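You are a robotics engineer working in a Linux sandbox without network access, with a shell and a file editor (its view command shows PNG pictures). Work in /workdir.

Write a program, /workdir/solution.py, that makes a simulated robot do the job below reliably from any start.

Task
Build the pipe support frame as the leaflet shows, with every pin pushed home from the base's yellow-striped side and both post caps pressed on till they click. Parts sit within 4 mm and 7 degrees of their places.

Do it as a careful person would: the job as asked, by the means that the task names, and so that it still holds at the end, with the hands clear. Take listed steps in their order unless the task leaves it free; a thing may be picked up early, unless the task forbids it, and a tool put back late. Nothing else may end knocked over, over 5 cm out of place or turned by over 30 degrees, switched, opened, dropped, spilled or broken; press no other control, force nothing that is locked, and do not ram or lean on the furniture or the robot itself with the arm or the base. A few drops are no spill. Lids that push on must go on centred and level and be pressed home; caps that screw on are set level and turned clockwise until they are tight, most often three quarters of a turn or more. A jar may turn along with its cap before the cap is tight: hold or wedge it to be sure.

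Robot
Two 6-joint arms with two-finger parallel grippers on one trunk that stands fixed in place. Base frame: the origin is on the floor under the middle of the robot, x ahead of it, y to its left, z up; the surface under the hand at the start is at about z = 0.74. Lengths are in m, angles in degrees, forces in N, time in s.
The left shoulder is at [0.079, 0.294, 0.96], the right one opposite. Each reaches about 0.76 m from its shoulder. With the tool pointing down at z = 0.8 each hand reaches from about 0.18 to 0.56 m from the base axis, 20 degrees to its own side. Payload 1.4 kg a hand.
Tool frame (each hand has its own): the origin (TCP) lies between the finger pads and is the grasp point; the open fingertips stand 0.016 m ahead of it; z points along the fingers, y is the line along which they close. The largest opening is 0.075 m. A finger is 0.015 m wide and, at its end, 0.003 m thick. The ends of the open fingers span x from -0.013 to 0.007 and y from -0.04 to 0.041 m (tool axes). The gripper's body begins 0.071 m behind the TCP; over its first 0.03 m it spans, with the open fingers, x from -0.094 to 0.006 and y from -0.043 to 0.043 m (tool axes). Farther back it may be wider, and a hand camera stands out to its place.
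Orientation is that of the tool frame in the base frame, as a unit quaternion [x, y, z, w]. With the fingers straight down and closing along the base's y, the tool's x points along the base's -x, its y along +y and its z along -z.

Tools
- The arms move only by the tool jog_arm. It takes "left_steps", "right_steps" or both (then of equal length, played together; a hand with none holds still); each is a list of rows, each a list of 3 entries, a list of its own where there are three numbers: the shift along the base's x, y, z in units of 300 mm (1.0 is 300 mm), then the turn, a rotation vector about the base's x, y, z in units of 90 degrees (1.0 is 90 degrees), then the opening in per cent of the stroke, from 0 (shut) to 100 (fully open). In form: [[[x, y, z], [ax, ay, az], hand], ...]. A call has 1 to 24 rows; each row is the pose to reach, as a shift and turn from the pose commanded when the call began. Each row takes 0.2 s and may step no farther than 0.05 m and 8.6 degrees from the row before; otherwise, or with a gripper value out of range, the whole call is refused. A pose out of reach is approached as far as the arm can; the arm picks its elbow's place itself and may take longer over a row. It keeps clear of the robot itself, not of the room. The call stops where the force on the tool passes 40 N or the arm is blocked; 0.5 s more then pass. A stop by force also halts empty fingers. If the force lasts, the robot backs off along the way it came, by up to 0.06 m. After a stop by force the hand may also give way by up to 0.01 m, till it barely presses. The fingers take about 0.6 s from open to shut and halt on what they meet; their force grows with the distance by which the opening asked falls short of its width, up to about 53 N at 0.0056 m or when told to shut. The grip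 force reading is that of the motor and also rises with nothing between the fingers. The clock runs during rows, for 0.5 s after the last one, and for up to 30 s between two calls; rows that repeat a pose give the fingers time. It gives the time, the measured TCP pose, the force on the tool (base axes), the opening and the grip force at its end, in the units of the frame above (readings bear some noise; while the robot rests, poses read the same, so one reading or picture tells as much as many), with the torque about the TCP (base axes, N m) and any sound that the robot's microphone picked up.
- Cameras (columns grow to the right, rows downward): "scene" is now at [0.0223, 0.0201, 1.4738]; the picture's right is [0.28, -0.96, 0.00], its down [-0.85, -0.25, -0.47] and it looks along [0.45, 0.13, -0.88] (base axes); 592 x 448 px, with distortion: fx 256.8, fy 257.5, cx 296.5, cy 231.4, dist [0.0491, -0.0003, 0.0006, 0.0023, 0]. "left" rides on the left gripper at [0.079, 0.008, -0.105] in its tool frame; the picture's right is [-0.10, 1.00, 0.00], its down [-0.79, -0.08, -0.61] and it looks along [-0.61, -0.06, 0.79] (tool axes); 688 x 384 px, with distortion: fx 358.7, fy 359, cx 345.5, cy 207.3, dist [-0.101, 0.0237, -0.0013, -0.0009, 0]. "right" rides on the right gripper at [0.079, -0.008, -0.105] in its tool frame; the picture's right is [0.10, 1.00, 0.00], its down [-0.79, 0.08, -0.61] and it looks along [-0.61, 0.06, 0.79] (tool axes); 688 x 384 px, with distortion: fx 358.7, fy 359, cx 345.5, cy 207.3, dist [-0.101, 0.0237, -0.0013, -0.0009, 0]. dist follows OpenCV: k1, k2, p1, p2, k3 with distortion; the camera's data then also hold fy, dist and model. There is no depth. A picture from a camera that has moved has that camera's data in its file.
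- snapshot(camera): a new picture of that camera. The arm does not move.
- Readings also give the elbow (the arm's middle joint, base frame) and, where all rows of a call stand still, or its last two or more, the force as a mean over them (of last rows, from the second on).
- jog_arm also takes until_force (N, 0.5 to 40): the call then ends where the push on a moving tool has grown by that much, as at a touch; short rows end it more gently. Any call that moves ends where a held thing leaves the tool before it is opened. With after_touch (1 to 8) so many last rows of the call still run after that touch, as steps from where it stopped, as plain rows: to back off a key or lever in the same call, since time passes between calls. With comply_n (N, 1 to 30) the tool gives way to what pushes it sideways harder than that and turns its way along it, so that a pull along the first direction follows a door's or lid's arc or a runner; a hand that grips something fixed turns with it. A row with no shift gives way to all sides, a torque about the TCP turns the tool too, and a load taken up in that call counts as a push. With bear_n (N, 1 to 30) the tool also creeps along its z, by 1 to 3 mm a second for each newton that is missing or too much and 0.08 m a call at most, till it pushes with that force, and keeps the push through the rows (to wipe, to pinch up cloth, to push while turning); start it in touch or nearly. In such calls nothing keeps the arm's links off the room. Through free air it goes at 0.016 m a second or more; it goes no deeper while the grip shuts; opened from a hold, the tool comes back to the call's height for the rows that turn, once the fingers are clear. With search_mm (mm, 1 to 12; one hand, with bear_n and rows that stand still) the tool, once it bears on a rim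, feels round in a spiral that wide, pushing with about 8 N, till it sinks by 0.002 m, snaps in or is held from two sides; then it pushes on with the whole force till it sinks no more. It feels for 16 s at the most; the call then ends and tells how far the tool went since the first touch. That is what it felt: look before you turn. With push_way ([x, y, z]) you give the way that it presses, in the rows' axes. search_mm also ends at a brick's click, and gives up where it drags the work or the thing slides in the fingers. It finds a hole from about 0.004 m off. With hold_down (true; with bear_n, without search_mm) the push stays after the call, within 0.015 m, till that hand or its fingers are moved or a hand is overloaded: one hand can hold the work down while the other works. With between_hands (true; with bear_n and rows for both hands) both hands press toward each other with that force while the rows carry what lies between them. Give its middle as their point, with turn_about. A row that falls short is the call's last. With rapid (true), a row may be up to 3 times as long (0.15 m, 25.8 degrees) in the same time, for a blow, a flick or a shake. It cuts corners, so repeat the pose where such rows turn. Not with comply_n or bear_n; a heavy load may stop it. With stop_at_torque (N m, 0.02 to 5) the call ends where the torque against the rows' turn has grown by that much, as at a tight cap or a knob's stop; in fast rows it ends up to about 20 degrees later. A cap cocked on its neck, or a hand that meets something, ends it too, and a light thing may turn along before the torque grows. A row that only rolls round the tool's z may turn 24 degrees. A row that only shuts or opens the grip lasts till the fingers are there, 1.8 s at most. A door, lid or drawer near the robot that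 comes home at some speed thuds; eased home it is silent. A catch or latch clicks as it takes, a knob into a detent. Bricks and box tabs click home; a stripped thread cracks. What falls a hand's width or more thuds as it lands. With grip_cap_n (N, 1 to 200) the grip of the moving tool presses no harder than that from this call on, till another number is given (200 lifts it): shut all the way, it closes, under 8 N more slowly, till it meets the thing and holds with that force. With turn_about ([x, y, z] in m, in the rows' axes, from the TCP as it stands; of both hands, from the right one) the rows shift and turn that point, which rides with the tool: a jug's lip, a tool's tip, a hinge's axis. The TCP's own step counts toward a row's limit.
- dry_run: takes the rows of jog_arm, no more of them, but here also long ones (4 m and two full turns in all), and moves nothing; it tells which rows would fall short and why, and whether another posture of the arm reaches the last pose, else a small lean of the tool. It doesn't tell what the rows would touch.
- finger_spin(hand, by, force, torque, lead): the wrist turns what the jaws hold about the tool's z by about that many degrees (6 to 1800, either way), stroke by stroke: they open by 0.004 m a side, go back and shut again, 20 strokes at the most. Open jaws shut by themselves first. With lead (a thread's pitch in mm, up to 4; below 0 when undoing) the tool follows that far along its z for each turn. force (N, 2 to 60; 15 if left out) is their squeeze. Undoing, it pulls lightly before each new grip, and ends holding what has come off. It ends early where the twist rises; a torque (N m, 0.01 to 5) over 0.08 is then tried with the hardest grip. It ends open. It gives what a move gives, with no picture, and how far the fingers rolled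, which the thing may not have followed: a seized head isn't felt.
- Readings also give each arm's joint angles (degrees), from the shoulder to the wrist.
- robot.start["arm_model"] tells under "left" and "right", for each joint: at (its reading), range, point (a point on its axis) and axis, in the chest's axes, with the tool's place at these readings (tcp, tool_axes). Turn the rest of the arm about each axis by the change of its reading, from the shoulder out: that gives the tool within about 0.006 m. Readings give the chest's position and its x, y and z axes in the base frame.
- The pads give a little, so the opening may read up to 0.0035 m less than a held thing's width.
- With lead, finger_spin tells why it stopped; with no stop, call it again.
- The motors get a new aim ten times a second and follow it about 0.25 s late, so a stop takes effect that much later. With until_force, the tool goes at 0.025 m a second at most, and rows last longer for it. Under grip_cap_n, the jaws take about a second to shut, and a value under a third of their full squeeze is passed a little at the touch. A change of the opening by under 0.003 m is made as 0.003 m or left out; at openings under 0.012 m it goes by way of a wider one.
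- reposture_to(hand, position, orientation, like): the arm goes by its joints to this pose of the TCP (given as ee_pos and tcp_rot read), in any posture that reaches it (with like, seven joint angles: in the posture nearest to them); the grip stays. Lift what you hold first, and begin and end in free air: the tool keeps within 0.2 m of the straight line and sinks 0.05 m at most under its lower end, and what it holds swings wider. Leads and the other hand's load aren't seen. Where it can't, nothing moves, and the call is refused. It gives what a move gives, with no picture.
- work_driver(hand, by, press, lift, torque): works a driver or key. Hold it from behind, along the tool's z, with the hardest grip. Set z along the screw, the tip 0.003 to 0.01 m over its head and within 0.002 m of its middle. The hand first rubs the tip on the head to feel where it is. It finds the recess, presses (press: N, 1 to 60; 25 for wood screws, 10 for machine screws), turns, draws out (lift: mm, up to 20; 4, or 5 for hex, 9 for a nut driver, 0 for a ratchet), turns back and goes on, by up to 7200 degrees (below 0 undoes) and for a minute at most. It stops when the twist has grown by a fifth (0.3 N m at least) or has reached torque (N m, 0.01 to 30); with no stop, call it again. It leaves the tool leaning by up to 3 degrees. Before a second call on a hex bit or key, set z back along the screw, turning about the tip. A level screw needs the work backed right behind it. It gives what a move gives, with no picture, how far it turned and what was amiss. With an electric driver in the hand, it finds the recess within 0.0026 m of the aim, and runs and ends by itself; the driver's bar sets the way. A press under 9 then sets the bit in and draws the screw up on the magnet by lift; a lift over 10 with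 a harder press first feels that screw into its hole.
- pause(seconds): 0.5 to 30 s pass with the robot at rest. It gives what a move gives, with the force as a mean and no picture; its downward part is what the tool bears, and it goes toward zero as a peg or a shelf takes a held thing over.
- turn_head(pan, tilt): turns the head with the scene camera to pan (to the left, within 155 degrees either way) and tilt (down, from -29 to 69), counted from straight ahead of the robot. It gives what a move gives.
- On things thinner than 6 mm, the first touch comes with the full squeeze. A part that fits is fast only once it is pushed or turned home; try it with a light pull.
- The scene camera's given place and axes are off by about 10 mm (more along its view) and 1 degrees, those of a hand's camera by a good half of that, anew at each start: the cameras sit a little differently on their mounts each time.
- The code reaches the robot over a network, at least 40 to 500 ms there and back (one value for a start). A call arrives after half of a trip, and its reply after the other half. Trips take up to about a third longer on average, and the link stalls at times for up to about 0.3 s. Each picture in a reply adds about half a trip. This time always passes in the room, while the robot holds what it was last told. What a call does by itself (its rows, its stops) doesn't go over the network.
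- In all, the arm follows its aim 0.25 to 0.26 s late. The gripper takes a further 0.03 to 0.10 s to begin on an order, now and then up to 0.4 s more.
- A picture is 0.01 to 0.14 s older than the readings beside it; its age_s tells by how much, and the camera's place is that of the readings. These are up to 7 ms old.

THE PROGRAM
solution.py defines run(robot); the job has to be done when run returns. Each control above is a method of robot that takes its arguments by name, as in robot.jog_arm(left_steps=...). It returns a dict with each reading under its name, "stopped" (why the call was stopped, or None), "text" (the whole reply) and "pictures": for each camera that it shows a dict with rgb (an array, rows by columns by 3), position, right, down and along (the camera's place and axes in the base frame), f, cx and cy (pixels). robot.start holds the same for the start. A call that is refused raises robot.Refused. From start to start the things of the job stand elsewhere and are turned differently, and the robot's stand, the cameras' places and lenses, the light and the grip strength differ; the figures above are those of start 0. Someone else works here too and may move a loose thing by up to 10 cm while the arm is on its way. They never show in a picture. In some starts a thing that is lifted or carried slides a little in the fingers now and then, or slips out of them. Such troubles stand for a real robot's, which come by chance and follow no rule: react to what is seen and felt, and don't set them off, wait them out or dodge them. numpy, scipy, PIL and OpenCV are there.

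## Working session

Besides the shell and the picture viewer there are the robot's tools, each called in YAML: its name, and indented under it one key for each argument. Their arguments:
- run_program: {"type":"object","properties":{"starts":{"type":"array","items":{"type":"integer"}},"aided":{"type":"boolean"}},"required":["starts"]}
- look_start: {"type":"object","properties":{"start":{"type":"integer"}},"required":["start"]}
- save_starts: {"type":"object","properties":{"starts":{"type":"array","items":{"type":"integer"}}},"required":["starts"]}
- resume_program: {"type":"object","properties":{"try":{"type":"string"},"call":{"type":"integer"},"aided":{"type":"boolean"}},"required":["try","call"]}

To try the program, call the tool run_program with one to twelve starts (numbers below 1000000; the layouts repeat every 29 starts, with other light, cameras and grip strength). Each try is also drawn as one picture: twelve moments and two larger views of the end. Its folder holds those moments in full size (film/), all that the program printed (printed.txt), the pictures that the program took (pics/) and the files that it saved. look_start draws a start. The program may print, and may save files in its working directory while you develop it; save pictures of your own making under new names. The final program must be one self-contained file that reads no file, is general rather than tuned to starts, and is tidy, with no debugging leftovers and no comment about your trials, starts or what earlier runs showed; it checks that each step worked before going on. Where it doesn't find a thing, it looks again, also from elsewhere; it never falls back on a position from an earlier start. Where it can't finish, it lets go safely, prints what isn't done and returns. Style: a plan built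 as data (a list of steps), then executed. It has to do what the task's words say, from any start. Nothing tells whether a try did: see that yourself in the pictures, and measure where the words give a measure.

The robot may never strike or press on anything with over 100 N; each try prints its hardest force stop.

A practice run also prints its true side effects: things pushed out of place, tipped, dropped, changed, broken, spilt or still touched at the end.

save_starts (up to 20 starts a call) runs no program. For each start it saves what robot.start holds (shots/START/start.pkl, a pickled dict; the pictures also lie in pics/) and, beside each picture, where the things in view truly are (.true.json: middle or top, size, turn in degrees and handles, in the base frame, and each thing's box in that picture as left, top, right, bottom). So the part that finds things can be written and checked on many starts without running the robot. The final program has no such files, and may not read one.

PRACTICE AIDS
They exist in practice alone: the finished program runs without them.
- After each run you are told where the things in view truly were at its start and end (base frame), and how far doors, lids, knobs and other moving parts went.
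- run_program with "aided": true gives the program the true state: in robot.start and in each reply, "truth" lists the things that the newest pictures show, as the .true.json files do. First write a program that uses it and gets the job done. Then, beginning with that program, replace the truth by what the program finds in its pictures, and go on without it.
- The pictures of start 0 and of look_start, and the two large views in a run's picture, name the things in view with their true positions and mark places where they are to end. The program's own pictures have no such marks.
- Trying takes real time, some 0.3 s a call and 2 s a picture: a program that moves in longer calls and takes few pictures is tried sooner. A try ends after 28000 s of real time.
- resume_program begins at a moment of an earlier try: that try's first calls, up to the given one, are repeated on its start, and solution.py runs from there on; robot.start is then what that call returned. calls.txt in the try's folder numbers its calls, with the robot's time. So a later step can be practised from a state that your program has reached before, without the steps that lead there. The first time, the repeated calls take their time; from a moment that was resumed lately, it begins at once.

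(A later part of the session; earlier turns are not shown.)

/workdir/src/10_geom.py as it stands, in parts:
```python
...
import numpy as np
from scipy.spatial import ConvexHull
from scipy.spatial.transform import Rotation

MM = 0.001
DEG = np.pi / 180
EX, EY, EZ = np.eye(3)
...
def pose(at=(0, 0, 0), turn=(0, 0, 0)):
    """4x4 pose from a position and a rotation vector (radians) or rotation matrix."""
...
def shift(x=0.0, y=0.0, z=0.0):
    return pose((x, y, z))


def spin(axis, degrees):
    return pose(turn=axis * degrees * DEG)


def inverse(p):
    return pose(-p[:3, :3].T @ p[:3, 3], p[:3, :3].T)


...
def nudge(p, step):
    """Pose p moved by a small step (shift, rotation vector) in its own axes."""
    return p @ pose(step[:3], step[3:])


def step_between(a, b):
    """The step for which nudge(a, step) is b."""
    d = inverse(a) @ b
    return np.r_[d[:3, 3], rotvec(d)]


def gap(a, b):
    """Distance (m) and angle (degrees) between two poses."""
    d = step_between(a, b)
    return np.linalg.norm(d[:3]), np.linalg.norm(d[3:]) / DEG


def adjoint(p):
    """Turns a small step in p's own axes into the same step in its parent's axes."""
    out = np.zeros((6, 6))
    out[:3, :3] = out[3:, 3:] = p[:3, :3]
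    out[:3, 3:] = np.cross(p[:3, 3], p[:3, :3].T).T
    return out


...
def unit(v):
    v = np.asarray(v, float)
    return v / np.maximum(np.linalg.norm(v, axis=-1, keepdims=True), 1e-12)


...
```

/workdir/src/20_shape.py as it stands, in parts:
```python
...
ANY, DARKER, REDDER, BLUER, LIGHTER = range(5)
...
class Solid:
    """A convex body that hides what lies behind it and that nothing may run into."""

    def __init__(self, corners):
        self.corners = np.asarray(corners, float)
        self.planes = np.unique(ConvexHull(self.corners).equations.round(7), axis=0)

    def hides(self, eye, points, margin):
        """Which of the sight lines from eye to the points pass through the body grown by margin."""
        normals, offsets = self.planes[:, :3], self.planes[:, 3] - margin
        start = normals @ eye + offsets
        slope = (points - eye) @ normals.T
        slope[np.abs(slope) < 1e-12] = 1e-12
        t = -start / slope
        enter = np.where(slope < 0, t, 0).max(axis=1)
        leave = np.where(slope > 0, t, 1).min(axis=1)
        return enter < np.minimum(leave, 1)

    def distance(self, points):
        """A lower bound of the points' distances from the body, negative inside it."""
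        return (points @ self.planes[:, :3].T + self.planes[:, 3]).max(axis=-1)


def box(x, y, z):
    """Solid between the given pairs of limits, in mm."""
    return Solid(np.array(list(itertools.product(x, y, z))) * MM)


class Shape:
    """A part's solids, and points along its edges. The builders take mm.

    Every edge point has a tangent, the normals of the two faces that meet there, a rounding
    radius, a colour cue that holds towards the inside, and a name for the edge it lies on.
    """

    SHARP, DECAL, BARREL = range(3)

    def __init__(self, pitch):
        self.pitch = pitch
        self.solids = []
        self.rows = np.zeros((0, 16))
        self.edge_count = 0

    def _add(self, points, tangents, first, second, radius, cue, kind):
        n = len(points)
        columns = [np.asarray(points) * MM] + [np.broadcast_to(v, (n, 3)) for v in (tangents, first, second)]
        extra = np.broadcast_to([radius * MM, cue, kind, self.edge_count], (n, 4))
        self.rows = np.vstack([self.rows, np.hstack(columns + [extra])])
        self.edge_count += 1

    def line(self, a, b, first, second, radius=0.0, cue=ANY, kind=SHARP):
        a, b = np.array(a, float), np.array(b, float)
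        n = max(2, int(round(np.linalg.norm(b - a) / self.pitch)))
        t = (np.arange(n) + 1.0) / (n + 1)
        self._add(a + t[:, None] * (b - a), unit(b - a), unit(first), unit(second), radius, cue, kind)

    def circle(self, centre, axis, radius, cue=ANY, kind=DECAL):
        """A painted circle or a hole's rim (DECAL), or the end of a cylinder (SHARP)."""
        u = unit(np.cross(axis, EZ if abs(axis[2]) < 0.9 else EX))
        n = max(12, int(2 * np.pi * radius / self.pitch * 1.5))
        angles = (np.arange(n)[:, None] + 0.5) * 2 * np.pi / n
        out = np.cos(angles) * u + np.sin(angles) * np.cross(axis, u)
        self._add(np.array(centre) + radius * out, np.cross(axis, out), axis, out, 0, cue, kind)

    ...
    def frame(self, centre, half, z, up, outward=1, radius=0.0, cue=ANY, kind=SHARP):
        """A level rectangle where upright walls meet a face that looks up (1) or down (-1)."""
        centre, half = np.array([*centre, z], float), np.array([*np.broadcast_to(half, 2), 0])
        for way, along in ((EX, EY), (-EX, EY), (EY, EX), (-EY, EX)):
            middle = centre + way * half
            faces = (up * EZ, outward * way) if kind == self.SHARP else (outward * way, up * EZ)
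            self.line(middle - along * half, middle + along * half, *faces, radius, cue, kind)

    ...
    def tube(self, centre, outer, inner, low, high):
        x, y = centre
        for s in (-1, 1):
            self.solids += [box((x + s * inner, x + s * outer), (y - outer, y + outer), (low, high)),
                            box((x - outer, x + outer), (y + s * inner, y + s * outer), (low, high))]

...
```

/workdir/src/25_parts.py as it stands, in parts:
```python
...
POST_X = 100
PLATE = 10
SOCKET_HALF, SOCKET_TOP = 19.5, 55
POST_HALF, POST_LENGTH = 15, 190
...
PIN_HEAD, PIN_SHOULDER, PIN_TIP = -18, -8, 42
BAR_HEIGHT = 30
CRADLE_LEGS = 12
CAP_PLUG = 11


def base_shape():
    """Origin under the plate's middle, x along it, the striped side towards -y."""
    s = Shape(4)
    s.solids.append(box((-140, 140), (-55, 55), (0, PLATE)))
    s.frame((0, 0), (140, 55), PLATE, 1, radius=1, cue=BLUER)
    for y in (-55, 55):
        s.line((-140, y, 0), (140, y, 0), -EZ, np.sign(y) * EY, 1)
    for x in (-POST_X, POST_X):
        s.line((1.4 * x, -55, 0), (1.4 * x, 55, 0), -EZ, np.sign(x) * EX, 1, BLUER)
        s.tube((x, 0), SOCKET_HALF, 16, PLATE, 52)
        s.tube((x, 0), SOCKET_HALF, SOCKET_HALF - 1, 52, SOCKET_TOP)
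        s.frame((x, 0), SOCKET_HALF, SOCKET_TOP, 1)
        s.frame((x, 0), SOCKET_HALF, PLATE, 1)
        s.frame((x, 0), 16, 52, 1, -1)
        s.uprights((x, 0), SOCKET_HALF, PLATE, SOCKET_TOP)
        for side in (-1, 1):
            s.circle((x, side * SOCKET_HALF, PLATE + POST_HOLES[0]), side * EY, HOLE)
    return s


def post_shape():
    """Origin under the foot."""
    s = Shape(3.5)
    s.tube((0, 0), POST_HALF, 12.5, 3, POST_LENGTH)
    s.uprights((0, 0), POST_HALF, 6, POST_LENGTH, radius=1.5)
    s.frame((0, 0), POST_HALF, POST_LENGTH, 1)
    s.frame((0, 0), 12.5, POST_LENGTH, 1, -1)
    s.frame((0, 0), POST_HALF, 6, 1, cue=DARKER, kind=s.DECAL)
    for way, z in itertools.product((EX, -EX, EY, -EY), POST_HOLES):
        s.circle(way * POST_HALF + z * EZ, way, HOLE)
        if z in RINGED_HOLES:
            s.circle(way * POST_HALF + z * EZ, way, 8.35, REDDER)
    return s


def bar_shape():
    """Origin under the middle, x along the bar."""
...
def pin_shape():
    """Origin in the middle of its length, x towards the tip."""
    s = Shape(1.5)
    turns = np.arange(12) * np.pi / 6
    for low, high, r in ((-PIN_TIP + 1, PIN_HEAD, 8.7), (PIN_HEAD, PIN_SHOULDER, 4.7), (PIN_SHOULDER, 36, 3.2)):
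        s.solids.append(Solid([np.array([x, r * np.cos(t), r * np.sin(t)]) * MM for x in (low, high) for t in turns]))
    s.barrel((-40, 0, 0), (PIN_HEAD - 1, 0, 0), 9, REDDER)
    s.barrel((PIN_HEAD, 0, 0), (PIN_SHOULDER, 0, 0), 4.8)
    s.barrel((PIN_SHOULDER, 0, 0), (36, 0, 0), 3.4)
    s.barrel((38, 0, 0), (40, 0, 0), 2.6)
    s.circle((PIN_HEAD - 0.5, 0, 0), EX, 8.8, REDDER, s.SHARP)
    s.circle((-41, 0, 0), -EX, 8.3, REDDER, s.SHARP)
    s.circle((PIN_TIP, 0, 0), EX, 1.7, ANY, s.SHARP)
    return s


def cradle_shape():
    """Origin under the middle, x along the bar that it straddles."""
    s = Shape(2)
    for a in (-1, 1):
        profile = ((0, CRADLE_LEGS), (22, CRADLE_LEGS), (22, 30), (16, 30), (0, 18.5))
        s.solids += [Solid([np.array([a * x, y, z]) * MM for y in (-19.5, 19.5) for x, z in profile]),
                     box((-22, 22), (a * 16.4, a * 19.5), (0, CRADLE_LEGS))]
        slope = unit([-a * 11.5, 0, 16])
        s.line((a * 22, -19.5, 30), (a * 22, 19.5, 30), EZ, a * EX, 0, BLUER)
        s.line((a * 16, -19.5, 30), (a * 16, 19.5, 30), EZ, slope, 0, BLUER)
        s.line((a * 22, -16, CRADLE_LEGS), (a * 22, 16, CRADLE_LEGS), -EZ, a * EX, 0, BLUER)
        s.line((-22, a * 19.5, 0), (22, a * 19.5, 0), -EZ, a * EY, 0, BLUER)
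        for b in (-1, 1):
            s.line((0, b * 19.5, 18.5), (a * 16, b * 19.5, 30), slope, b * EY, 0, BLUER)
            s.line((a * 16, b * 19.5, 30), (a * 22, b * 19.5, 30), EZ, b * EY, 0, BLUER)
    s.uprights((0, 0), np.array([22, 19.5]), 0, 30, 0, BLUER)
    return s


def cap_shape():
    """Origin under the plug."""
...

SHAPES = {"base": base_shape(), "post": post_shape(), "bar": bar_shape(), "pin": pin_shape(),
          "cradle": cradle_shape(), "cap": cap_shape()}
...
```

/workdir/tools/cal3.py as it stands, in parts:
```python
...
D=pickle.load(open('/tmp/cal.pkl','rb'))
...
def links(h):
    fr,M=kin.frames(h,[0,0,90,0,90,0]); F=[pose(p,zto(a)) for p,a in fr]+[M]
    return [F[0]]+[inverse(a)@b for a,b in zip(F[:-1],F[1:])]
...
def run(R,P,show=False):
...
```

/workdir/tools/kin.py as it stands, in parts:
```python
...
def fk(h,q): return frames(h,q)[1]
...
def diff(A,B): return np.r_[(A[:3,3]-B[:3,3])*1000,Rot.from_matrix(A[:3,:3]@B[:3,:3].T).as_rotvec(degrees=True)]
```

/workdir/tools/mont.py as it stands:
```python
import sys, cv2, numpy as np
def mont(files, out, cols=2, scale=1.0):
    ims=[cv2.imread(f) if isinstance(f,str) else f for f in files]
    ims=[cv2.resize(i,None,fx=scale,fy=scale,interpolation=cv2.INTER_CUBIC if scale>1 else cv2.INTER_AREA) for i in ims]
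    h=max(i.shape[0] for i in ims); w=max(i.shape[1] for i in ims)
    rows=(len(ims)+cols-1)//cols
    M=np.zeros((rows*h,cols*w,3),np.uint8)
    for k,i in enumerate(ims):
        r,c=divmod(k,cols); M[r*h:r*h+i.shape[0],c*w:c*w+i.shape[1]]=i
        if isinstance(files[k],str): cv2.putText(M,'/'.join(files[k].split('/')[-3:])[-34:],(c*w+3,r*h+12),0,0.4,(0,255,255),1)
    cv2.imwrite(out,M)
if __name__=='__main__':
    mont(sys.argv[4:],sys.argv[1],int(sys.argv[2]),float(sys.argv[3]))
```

View /workdir/view/a.png

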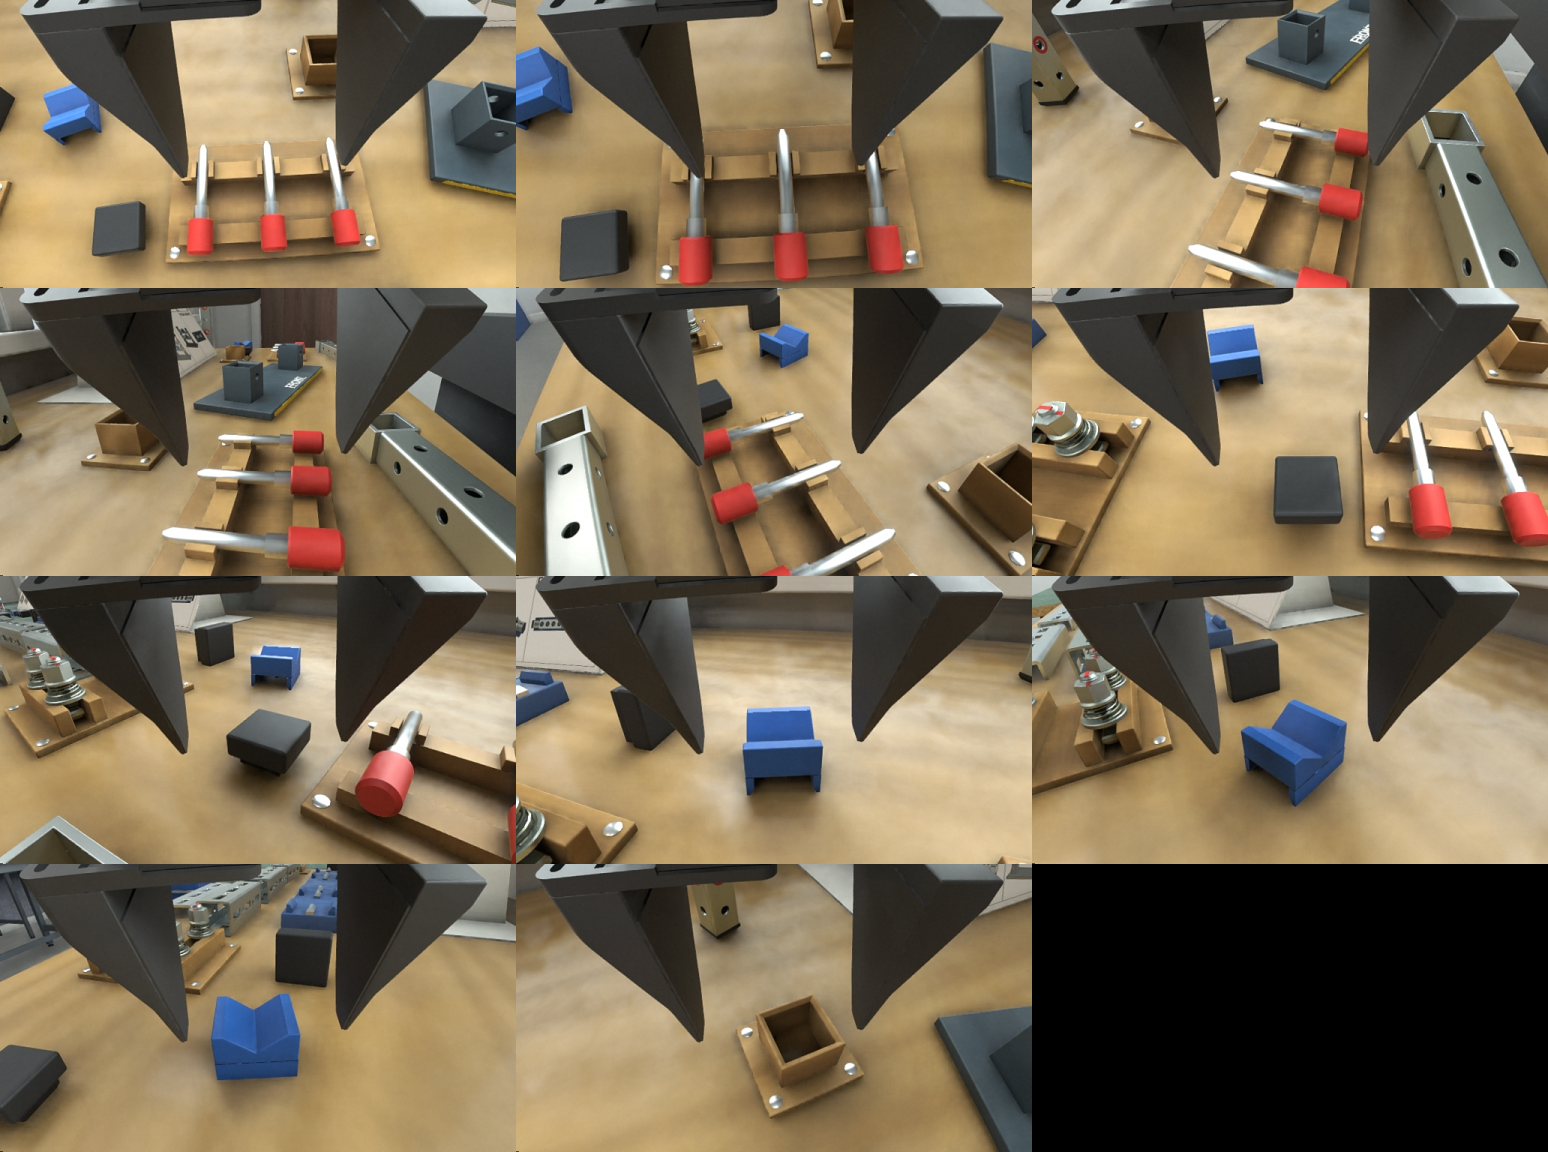

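```bash
cd /workdir
python - <<'EOF'
import re
p='/workdir/src/10_geom.py'; s=open(p).read()
s=s.replace('''from scipy.spatial import ConvexHull
''','''from scipy.sparse.csgraph import dijkstra
from scipy.spatial import ConvexHull
''')
s=s.replace('''def inverse(p):
    return pose(-p[:3, :3].T @ p[:3, 3], p[:3, :3].T)
''','''def shifts(vectors):
    """One pose for each of the vectors."""
    out = np.tile(np.eye(4), (*np.shape(vectors)[:-1], 1, 1))
    out[..., :3, 3] = vectors
    return out


def inverse(p):
    out = p.copy()
    out[..., :3, :3] = np.swapaxes(p[..., :3, :3], -1, -2)
    out[..., :3, 3:] = -out[..., :3, :3] @ p[..., :3, 3:]
    return out
''')
s=s.replace('''def adjoint(p):''','''def line_between(a, b, mm, degrees):
    """Poses from a (left out) straight to b, no farther apart than mm and degrees."""
    distance, angle = gap(a, b)
    count = int(max(1, np.ceil(distance / MM / mm), np.ceil(angle / degrees)))
    step = step_between(a, b)
    return np.array([nudge(a, step * (i + 1) / count) for i in range(count)])


def adjoint(p):''')
open(p,'w').write(s)

p='/workdir/src/20_shape.py'; s=open(p).read()
s=s.replace('''
    def distance(self, points):
        """A lower bound of the points' distances from the body, negative inside it."""
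        return (points @ self.planes[:, :3].T + self.planes[:, 3]).max(axis=-1)
''','')
s=s.replace('that hides what lies behind it and that nothing may run into.','that hides what lies behind it.')
s=s.replace('''class Shape:
    """A part's solids, and points along its edges. The builders take mm.
''','''def beads(a, b, pitch):
    """Points from a to b, both included, no farther apart than pitch."""
    return np.linspace(a, b, 1 + int(np.ceil(np.linalg.norm(np.subtract(b, a)) / pitch)))


def box_edges(limits, pitch):
    corners = np.array(list(itertools.product(*limits)), float)
    pairs = [(a, b) for a, b in itertools.combinations(corners, 2) if np.count_nonzero(a - b) == 1]
    return np.unique(np.vstack([beads(a, b, pitch) for a, b in pairs]), axis=0)


class Shape:
    """A thing's bulk (boxes to keep clear of), its solids, and points along its edges. The builders take mm.
''')
s=s.replace('''    def __init__(self, pitch):
        self.pitch = pitch
''','''    def __init__(self, pitch, *bulk):
        self.pitch = pitch
        self.bulk = np.array(bulk, float).reshape(-1, 3, 2) * MM
        self.skin = np.vstack([np.zeros((0, 3))] + [box_edges(limits, 14 * MM) for limits in self.bulk])
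''')
s=s.replace('''        self._add(a + t[:, None] * (b - a)''','''        self._add(a + t[:, None] * (b - a)''')
open(p,'w').write(s)

p='/workdir/src/25_parts.py'; s=open(p).read()
s=s.replace('s = Shape(4)','s = Shape(4, ((-140, 140), (-55, 55), (0, PLATE)),\n              *[square(x, SOCKET_HALF, PLATE, SOCKET_TOP) for x in (-POST_X, POST_X)])')
s=s.replace('''    s = Shape(3.5)
    s.tube((0, 0), POST''','''    s = Shape(3.5, square(0, POST_HALF, 0, POST_LENGTH))
    s.tube((0, 0), POST''')
s=s.replace('''    s = Shape(3.5)
    s.solids.append(box((-80''','''    s = Shape(3.5, ((-80, 80), (-15, 15), (0, BAR_HEIGHT)), *[square(x, 20, 0, BAR_HEIGHT) for x in (-POST_X, POST_X)])
    s.solids.append(box((-80''')
s=s.replace('s = Shape(1.5)','s = Shape(1.5, ((-PIN_TIP, PIN_HEAD), (-8, 8), (-8, 8)), ((PIN_HEAD, PIN_TIP), (-4, 4), (-4, 4)))')
s=s.replace('''    s = Shape(2)
    for a in''','''    s = Shape(2, ((-22, 22), (-19.5, 19.5), (0, 30)))
    for a in''')
s=s.replace('''    s = Shape(2)
    s.solids += [box((-18''','''    s = Shape(2, square(0, 18, CAP_PLUG, 23), square(0, 12, 0, CAP_PLUG))
    s.solids += [box((-18''')
s=s.replace('''def base_shape():''','''def square(x, half, low, high):
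    return (x - half, x + half), (-half, half), (low, high)


def base_shape():''')
i=s.index('SHAPES = {')
s=s[:i]+'''def rack_shape():
    """Origin on the table under the middle pin, x towards the pins' tips."""
    blocks = ((-47.5, 47.5), (-83, 83), (0, 5)), ((-36, -22), (-70, 70), (5, 14)), ((10, 22), (-70, 70), (5, 24))
    s = Shape(4, *blocks)
    s.solids += [box(*limits) for limits in blocks[:2]]
    s.frame((0, 0), (47.5, 83), 5, 1)
    for x, y in itertools.product((-41.5, 41.5), (-76, 76)):
        s.circle((x, y, 5.5), EZ, 4, BLUER)
    return s


def holder_shape():
    """Origin under the middle."""
    s = Shape(3, square(0, 34, 0, 5), square(0, 21, 5, 36))
    s.solids.append(box(*square(0, 34, 0, 5)))
    s.tube((0, 0), 21, 18, 5, 36)
    s.frame((0, 0), 34, 5, 1)
    s.frame((0, 0), 21, 36, 1)
    s.frame((0, 0), 18, 36, 1, -1)
    for x, y in itertools.product((-28, 28), repeat=2):
        s.circle((x, y, 5.5), EZ, 4, BLUER)
    return s


def leaflet_shape():
    """Origin in the middle of the sheet's lower edge, z up the sheet, its back towards x."""
    sheet = (0, 4), (-210, 210), (0, LEAFLET_LENGTH)
    s = Shape(6, sheet)
    s.solids.append(box(*sheet))
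    corners = [(0, -210, 0), (0, -210, LEAFLET_LENGTH), (0, 210, LEAFLET_LENGTH), (0, 210, 0)]
    for a, b, out in zip(corners, corners[1:] + corners[:1], (-EY, EZ, EY, -EZ)):
        s.line(a, b, -EX, out, kind=s.DECAL)
    return s


SHAPES = {"base": base_shape(), "post": post_shape(), "bar": bar_shape(), "pin": pin_shape(),
          "cradle": cradle_shape(), "cap": cap_shape(), "rack": rack_shape(), "holder": holder_shape(),
          "leaflet": leaflet_shape()}
'''
s=s.replace("CAP_PLUG = 11\n","CAP_PLUG = 11\nLEAFLET_LENGTH, LEAFLET_LEAN = 282, 20\n")
open(p,'w').write(s)
EOF
cat > src/27_robot.py <<'EOF'


# ---------------------------------------------------------------- the robot's build (mm)

TABLE = 0.74
STROKE = 75
DOWN = spin(EY, 180)
REST = np.array([0, 0, 90, 0, 90, 0])
JOINT_LOW = np.array([-120, -60, 22, -88, 15, -118])
JOINT_HIGH = np.array([120, 118, 175, 88, 165, 118])
LEVERS = np.array([0.45, 0.45, 0.38, 0.28, 0.2, 0.14]) * DEG
MOUNTS = {"left": pose(np.array([79.25, 7.56, -105.39]) * MM, np.array([-28.46, -31.33, 91.77]) * DEG),
          "right": pose(np.array([79.25, -7.71, -103.74]) * MM, np.array([-30.57, -27.7, 81.12]) * DEG)}
FINGER_PROFILE = ((7, 16), (-3, 16), (-55, -30), (-94, -38), (-94, -56), (7, -56))
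GRIPPER_BODY = (-94, 7), (-44, 44), (-88, -55)
# Limbs as (joint that carries it, end, end, radius), with the arm at rest and its shoulder on y = 0.
LIMBS = ((1, (80, 0, 1000), (80, 0, 1224), 50), (2, (80, 0, 1224), (140, 0, 1284), 50),
         (2, (140, 0, 1284), (325, 0, 1284), 42), (3, (325, 0, 1290), (399, 0, 1345), 38),
         (4, (395, 0, 1284), (420, 0, 1284), 36), (5, (420, 0, 1284), (462, 0, 1284), 30),
         (5, (452, 0, 1250), (452, 0, 1175), 11), (5, (460, -6, 1161), (460, 6, 1161), 16))
# The robot's stand, its camera pole, the table top and the room's bounds, in m.
ROOM = np.array([((-0.3, 0.162), (-0.44, 0.44), (0.78, 0.86)), ((-0.07, 0.01), (-0.04, 0.04), (0.86, 1.6)),
                 ((-0.07, 0.08), (-0.09, 0.09), (1.38, 1.6)), ((-1, 2), (-2, 2), (0, TABLE)),
                 ((0.9, 2), (-2, 2), (0, 2)), ((-1, 2), (0.9, 2), (0, 2)), ((-1, 2), (-2, -0.85), (0, 2))])


def tool_turn(yaw, pitch):
    """The tool pointing down, then pitched forward and turned about the vertical."""
    return spin(EZ, yaw) @ spin(EY, -pitch) @ DOWN


def rest_frames(side):
    """The six joints' frames (z along the axis) and the tool's, with the arm at rest; side is 1 for the left."""
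    points = (60, 0, 960), (80, 0, 960), (80, 0, 1224), (325, 0, 1284), (399, 0, 1284), (399, 0, 1284), (565.3, 0, 1240)
    turns = (spin(EX, 90 + 90 * side), *[spin(EX, -90)] * 3, spin(EX, 90 - 90 * side), spin(EY, -90 * side), spin(EY, 90))
    return np.array([shift(y=0.3 * side) @ shift(*np.array(p) * MM) @ t for p, t in zip(points, turns)])


def chain(links, joints):
    """The frames of the six joints and of the tool, for each row of joint angles."""
    angles = (np.atleast_2d(joints) - REST) * DEG
    turns = np.tile(np.eye(4), (len(angles), 6, 1, 1))
    turns[..., 0, 0] = turns[..., 1, 1] = np.cos(angles)
    turns[..., 1, 0], turns[..., 0, 1] = np.sin(angles), -np.sin(angles)
    frames = [np.eye(4)]
    for j in range(6):
        frames.append(frames[-1] @ links[j] @ turns[:, j])
    return np.stack(frames[1:] + [frames[-1] @ links[6]], axis=1)


def joints_for(side, tools):
    """Joint angles of the flawless arm for each tool pose; out of reach, the arm is stretched."""
    x, z = tools[:, :3, 0], tools[:, :3, 2]
    wrist = tools[:, :3, 3] - 0.1663 * z - 0.044 * x - [0.06, 0.3 * side, 0.96]
    out = unit(wrist * [1, 1, 0])
    pitch = np.arctan2(-z[:, 2], (z * out).sum(1))
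    sideways = np.arcsin(np.clip((z * np.cross(EZ, out)).sum(1), -1, 1))
    r, v = (wrist * out).sum(1) - 0.02 - 0.074 * np.cos(pitch), wrist[:, 2] + 0.074 * np.sin(pitch)
    upper, fore = 0.264, np.hypot(0.245, 0.06)
    bend = np.arccos(np.clip((r * r + v * v - upper ** 2 - fore ** 2) / (2 * upper * fore), -1, 1))
    shoulder = np.arctan2(r, v) - np.arctan2(fore * np.sin(bend), upper + fore * np.cos(bend))
    elbow = bend + np.arctan2(0.06, 0.245)
    level = -np.sin(pitch)[:, None] * out - np.cos(pitch)[:, None] * EZ
    roll = np.arctan2((x * np.cross(z, level)).sum(1), (x * level).sum(1))
    return np.column_stack([-side * np.arctan2(out[:, 1], out[:, 0]), shoulder, elbow,
                            pitch - shoulder - elbow + np.pi / 2, np.pi / 2 + side * sideways, -side * roll]) / DEG


def joint_slack(joints):
    return np.minimum(joints - JOINT_LOW, JOINT_HIGH - joints).min(axis=-1)


def finger_thickness(z):
    return np.interp(z, (-56, -46, -14, 16), (27, 22, 8, 3))


def hand_skin(opening):
    """Points all over the fingers and the gripper's body, in tool axes."""
    rim = np.vstack([beads(a, b, 8 if max(a[1], b[1]) > 0 else 14)[1:]
                     for a, b in zip(FINGER_PROFILE, FINGER_PROFILE[1:] + FINGER_PROFILE[:1])])
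    x, z = np.vstack([rim, [(-5, 0), (-10, -15), (-25, -18), (-10, -35), (-30, -35)]]).T
    fingers = [np.column_stack([x, side * (opening / 2 + depth * finger_thickness(z)), z])
               for side in (-1, 1) for depth in (0, 1)]
    return np.vstack(fingers + [box_edges(GRIPPER_BODY, 18), [(x, 0, -55) for x in range(-80, 0, 16)]]) * MM


def hand_shape(opening):
    """The fingers as their own camera sees them, in tool axes."""
    s = Shape(2.5, ((-24, 7), (-opening / 2 - 8, opening / 2 + 8), (-3, 16)),
              ((-60, 7), (-opening / 2 - 16, opening / 2 + 16), (-30, -3)),
              ((-94, 7), (-opening / 2 - 27, opening / 2 + 27), (-56, -30)), GRIPPER_BODY)
    for side in (-1, 1):
        tip_out, tip_in, back, slope, knee, root = (
            np.array([x, side * (y + opening / 2), z]) for x, y, z in
            ((6.04, 2.9, 14.15), (6.04, 0.12, 14.15), (-5.8, -0.36, 12.63), (-40.19, 1.43, -25), (6.79, 7.37, -14),
             (6.62, 21.04, -46)))
        for a, b, out in ((tip_out, knee, side * EY), (knee, root, side * EY), (back, slope, -side * EY),
                          (tip_in, back, -side * EY), (tip_in, tip_out, (0.8, 0, 0.6))):
            s.line(a, b, (0.6, 0, -0.8), out, cue=DARKER, kind=s.DECAL)
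    return s


def hand_solids(opening):
    tip = ((7, 16), (-4, 16), (7, -14), (-37, -14))
    wedge = ((7, -14), (-37, -14), (-56, -30), (7, -56), (-56, -56))
    heel = ((-50, -29), (-94, -37), (-94, -56), (-50, -56))
    return [Solid([np.array([x, side * (opening / 2 + y), z]) * MM for x, z in piece for y in (0, finger_thickness(z))])
            for side in (-1, 1) for piece in (tip, wedge, heel)] + [box(*GRIPPER_BODY)]
EOF
cat > src/45_space.py <<'EOF'


# ---------------------------------------------------------------- keeping clear

FAR = 0.05


class Obstacles:
    """Boxes, given as pairs of a pose and the limits of some boxes in its axes."""

    def __init__(self, bodies):
        self.into = np.concatenate([inverse(place @ shifts(bulk.mean(axis=2))) for place, bulk in bodies])[:, :3]
        self.halves = np.concatenate([np.diff(bulk)[..., 0] / 2 for _, bulk in bodies])

    @staticmethod
    def _depth(local, halves):
        over = np.abs(local) - halves
        return np.sqrt((np.maximum(over, 0) ** 2).sum(axis=-2)) + np.minimum(over.max(axis=-2), 0)

    def room(self, clouds):
        """The least distance (FAR at most) for each posture of some clouds: (frames, points, radius)."""
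        least = np.full(len(clouds[0][0]), FAR)
        for frames, points, radius in clouds:
            middle = (points.min(axis=0) + points.max(axis=0)) / 2
            reach = np.linalg.norm(points - middle, axis=1).max() + radius + FAR
            near = self._depth(self.into @ (frames @ np.r_[middle, 1]).T, self.halves[..., None]) < reach
            points = np.vstack([points.T, np.ones(len(points))]).astype(np.float32)
            boxes, postures = np.nonzero(near)
            for first in range(0, len(boxes), 500):
                b, p = boxes[first:first + 500], postures[first:first + 500]
                local = (self.into[b] @ frames[p]).astype(np.float32) @ points
                depth = self._depth(local, self.halves[b, :, None].astype(np.float32))
                np.minimum.at(least, p, depth.min(axis=1) - radius)
        return least


def joint_line(a, b, pitch):
    """Postures from a to b, both included, between which no part of the arm moves much over pitch."""
    return np.linspace(a, b, 2 + int(np.linalg.norm((b - a) * LEVERS) / pitch))


def find_route(start, goal, hints, spare, rng):
    """Corners of a short path in joint angles along which spare(postures) stays positive, or None."""
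    if spare(joint_line(start, goal, 0.01)).min() > 0:
        return [goal]
    nodes = np.vstack([hints, start + rng.random((260, 1)) * (goal - start)
                       + rng.normal(size=(260, 6)) * rng.choice([8, 16, 28], size=(260, 1))])
    nodes = nodes[joint_slack(nodes) > 3]
    nodes = np.vstack([start, goal, nodes[spare(nodes) > 0]])
    lengths = np.linalg.norm((nodes[:, None] - nodes) * LEVERS, axis=2) ** 1.2 + 0.03
    checked = set()
    while len(checked) < 150:
        distance, before = dijkstra(lengths, indices=1, return_predecessors=True)
        if np.isinf(distance[0]):
            return None
        route = [0]
        while route[-1] != 1:
            route.append(before[route[-1]])
        for a, b in zip(route, route[1:]):
            if (a, b) not in checked:
                checked.add((a, b))
                if spare(joint_line(nodes[a], nodes[b], 0.01)).min() <= 0:
                    lengths[a, b] = lengths[b, a] = np.inf
                    break
        else:
            return list(nodes[route[1:]])
    return None
EOF
cd tools; export OMP_NUM_THREADS=1 OPENBLAS_NUM_THREADS=1; python - <<'EOF'
from dev import *
rng=np.random.default_rng(0)
for h,s in(('left',1),('right',-1)):
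    F=rest_frames(s); links=np.array([F[0]]+[inverse(a)@b for a,b in zip(F,F[1:])])
    q=REST+rng.normal(size=(5,6))*20
    T=chain(links,q)[:,6]
    print(max(np.abs(T[i]-kin.fk(h,q[i])).max() for i in range(5)),np.abs(joints_for(s,T)-q).max())
print(len(hand_skin(30)),{k:len(v.skin) for k,v in SHAPES.items()})
import cal3
P=dict(cal3.P0,rootp=10,rootr=1,off0=.4,off1=.5,linkp=.5,linkr=.1,lash=.02,dir=.02,ep=.4,er=.05,fp=.4,fr=.1)
for ch in ({'comp3':.4},{'comp3':.001,'comp1':.001},{'comp3':.001,'comp1':.001,'ep':.6,'er':.12}):
    Q={**P,**ch}; print(ch,[round(cal3.run(R,Q),1) for R in cal3.D.values()])
import io,contextlib
for ch in ({'comp3':.4},{'comp3':.001,'comp1':.001,'ep':.6,'er':.12}):
  for R in cal3.D.values():
    b=io.StringIO()
    with contextlib.redirect_stdout(b): cal3.run(R,{**P,**ch},True)
    print(b.getvalue().split('\n')[0])
print(b.getvalue())
EOF
```

```text
5.551115123125783e-16 9.947598300641403e-14
3.7470027081099033e-16 7.638334409421077e-14
205 {'base': 184, 'post': 76, 'bar': 132, 'pin': 44, 'cradle': 36, 'cap': 40, 'rack': 172, 'holder': 72, 'leaflet': 204}
{'comp3': 0.4} [np.float64(449.9), np.float64(445.8), np.float64(449.1)]
{'comp3': 0.001, 'comp1': 0.001} [np.float64(469.0), np.float64(467.7), np.float64(462.0)]
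{'comp3': 0.001, 'comp1': 0.001, 'ep': 0.6, 'er': 0.12} [np.float64(466.4), np.float64(471.8), np.float64(462.0)]
rms [1.34 1.18 1.13 0.27 0.3  0.2 ]
rms [1.5  1.17 1.21 0.28 0.33 0.2 ]
rms [1.61 1.34 1.34 0.41 0.36 0.2 ]
rms [1.34 1.22 1.06 0.3  0.29 0.22]
rms [1.54 1.18 1.21 0.32 0.31 0.23]
rms [1.69 1.36 1.32 0.41 0.36 0.21]
rms [1.69 1.36 1.32 0.41 0.36 0.21]
   ('left', 0) [-0.08  5.88  3.61  0.98 -0.3  -0.11]
   ('left', 1) [-0.04  0.01 -0.23 -0.04 -0.01  0.72]
   ('left', 2) [ 0.06 -0.22 -0.23 -0.04  0.04  0.43]
   ('left', 3) [-0.09  0.12 -0.23 -0.1  -0.   -1.96]
   ('left', 4) [-0.24  0.54 -0.01 -0.   -0.11 -0.  ]
   ('left', 5) [-0.43  0.01 -0.02 -0.02  0.   -2.49]
   ('left', 'comp') [-0.  0.  0.  0.  0.  0.]
   ('left', 'lash') [-0.    0.    0.    0.03  0.    0.01]
   ('left', 'dir') [ 0.01 -0.01 -0.   -0.01  0.    0.01]
   ('left', 'mount') [ 2.14  0.96  8.76 -0.55  0.28  0.31]
   ('right', 0) [ -3.51 -27.16  -5.1   -0.48   0.19   0.38]
   ('right', 1) [-0.23  0.02  0.17  0.07 -0.02  0.03]
   ('right', 2) [-0.15  0.15  0.17  0.09  0.02  0.72]
   ('right', 3) [-0.15  0.21  0.17  0.13 -0.13  6.39]
   ('right', 4) [-0.17  0.57 -0.18 -0.02  0.03  0.26]
   ('right', 5) [ 0.16 -0.18  0.01 -0.07  0.    0.15]
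   ('right', 'comp') [ 0. -0.  0.  0.  0.  0.]
   ('right', 'lash') [0.   0.   0.   0.01 0.   0.  ]
   ('right', 'dir') [-0.04 -0.03 -0.   -0.02 -0.01  0.01]
   ('right', 'mount') [ 2.4  -0.14  3.89  0.41 -0.11 -0.27]
```

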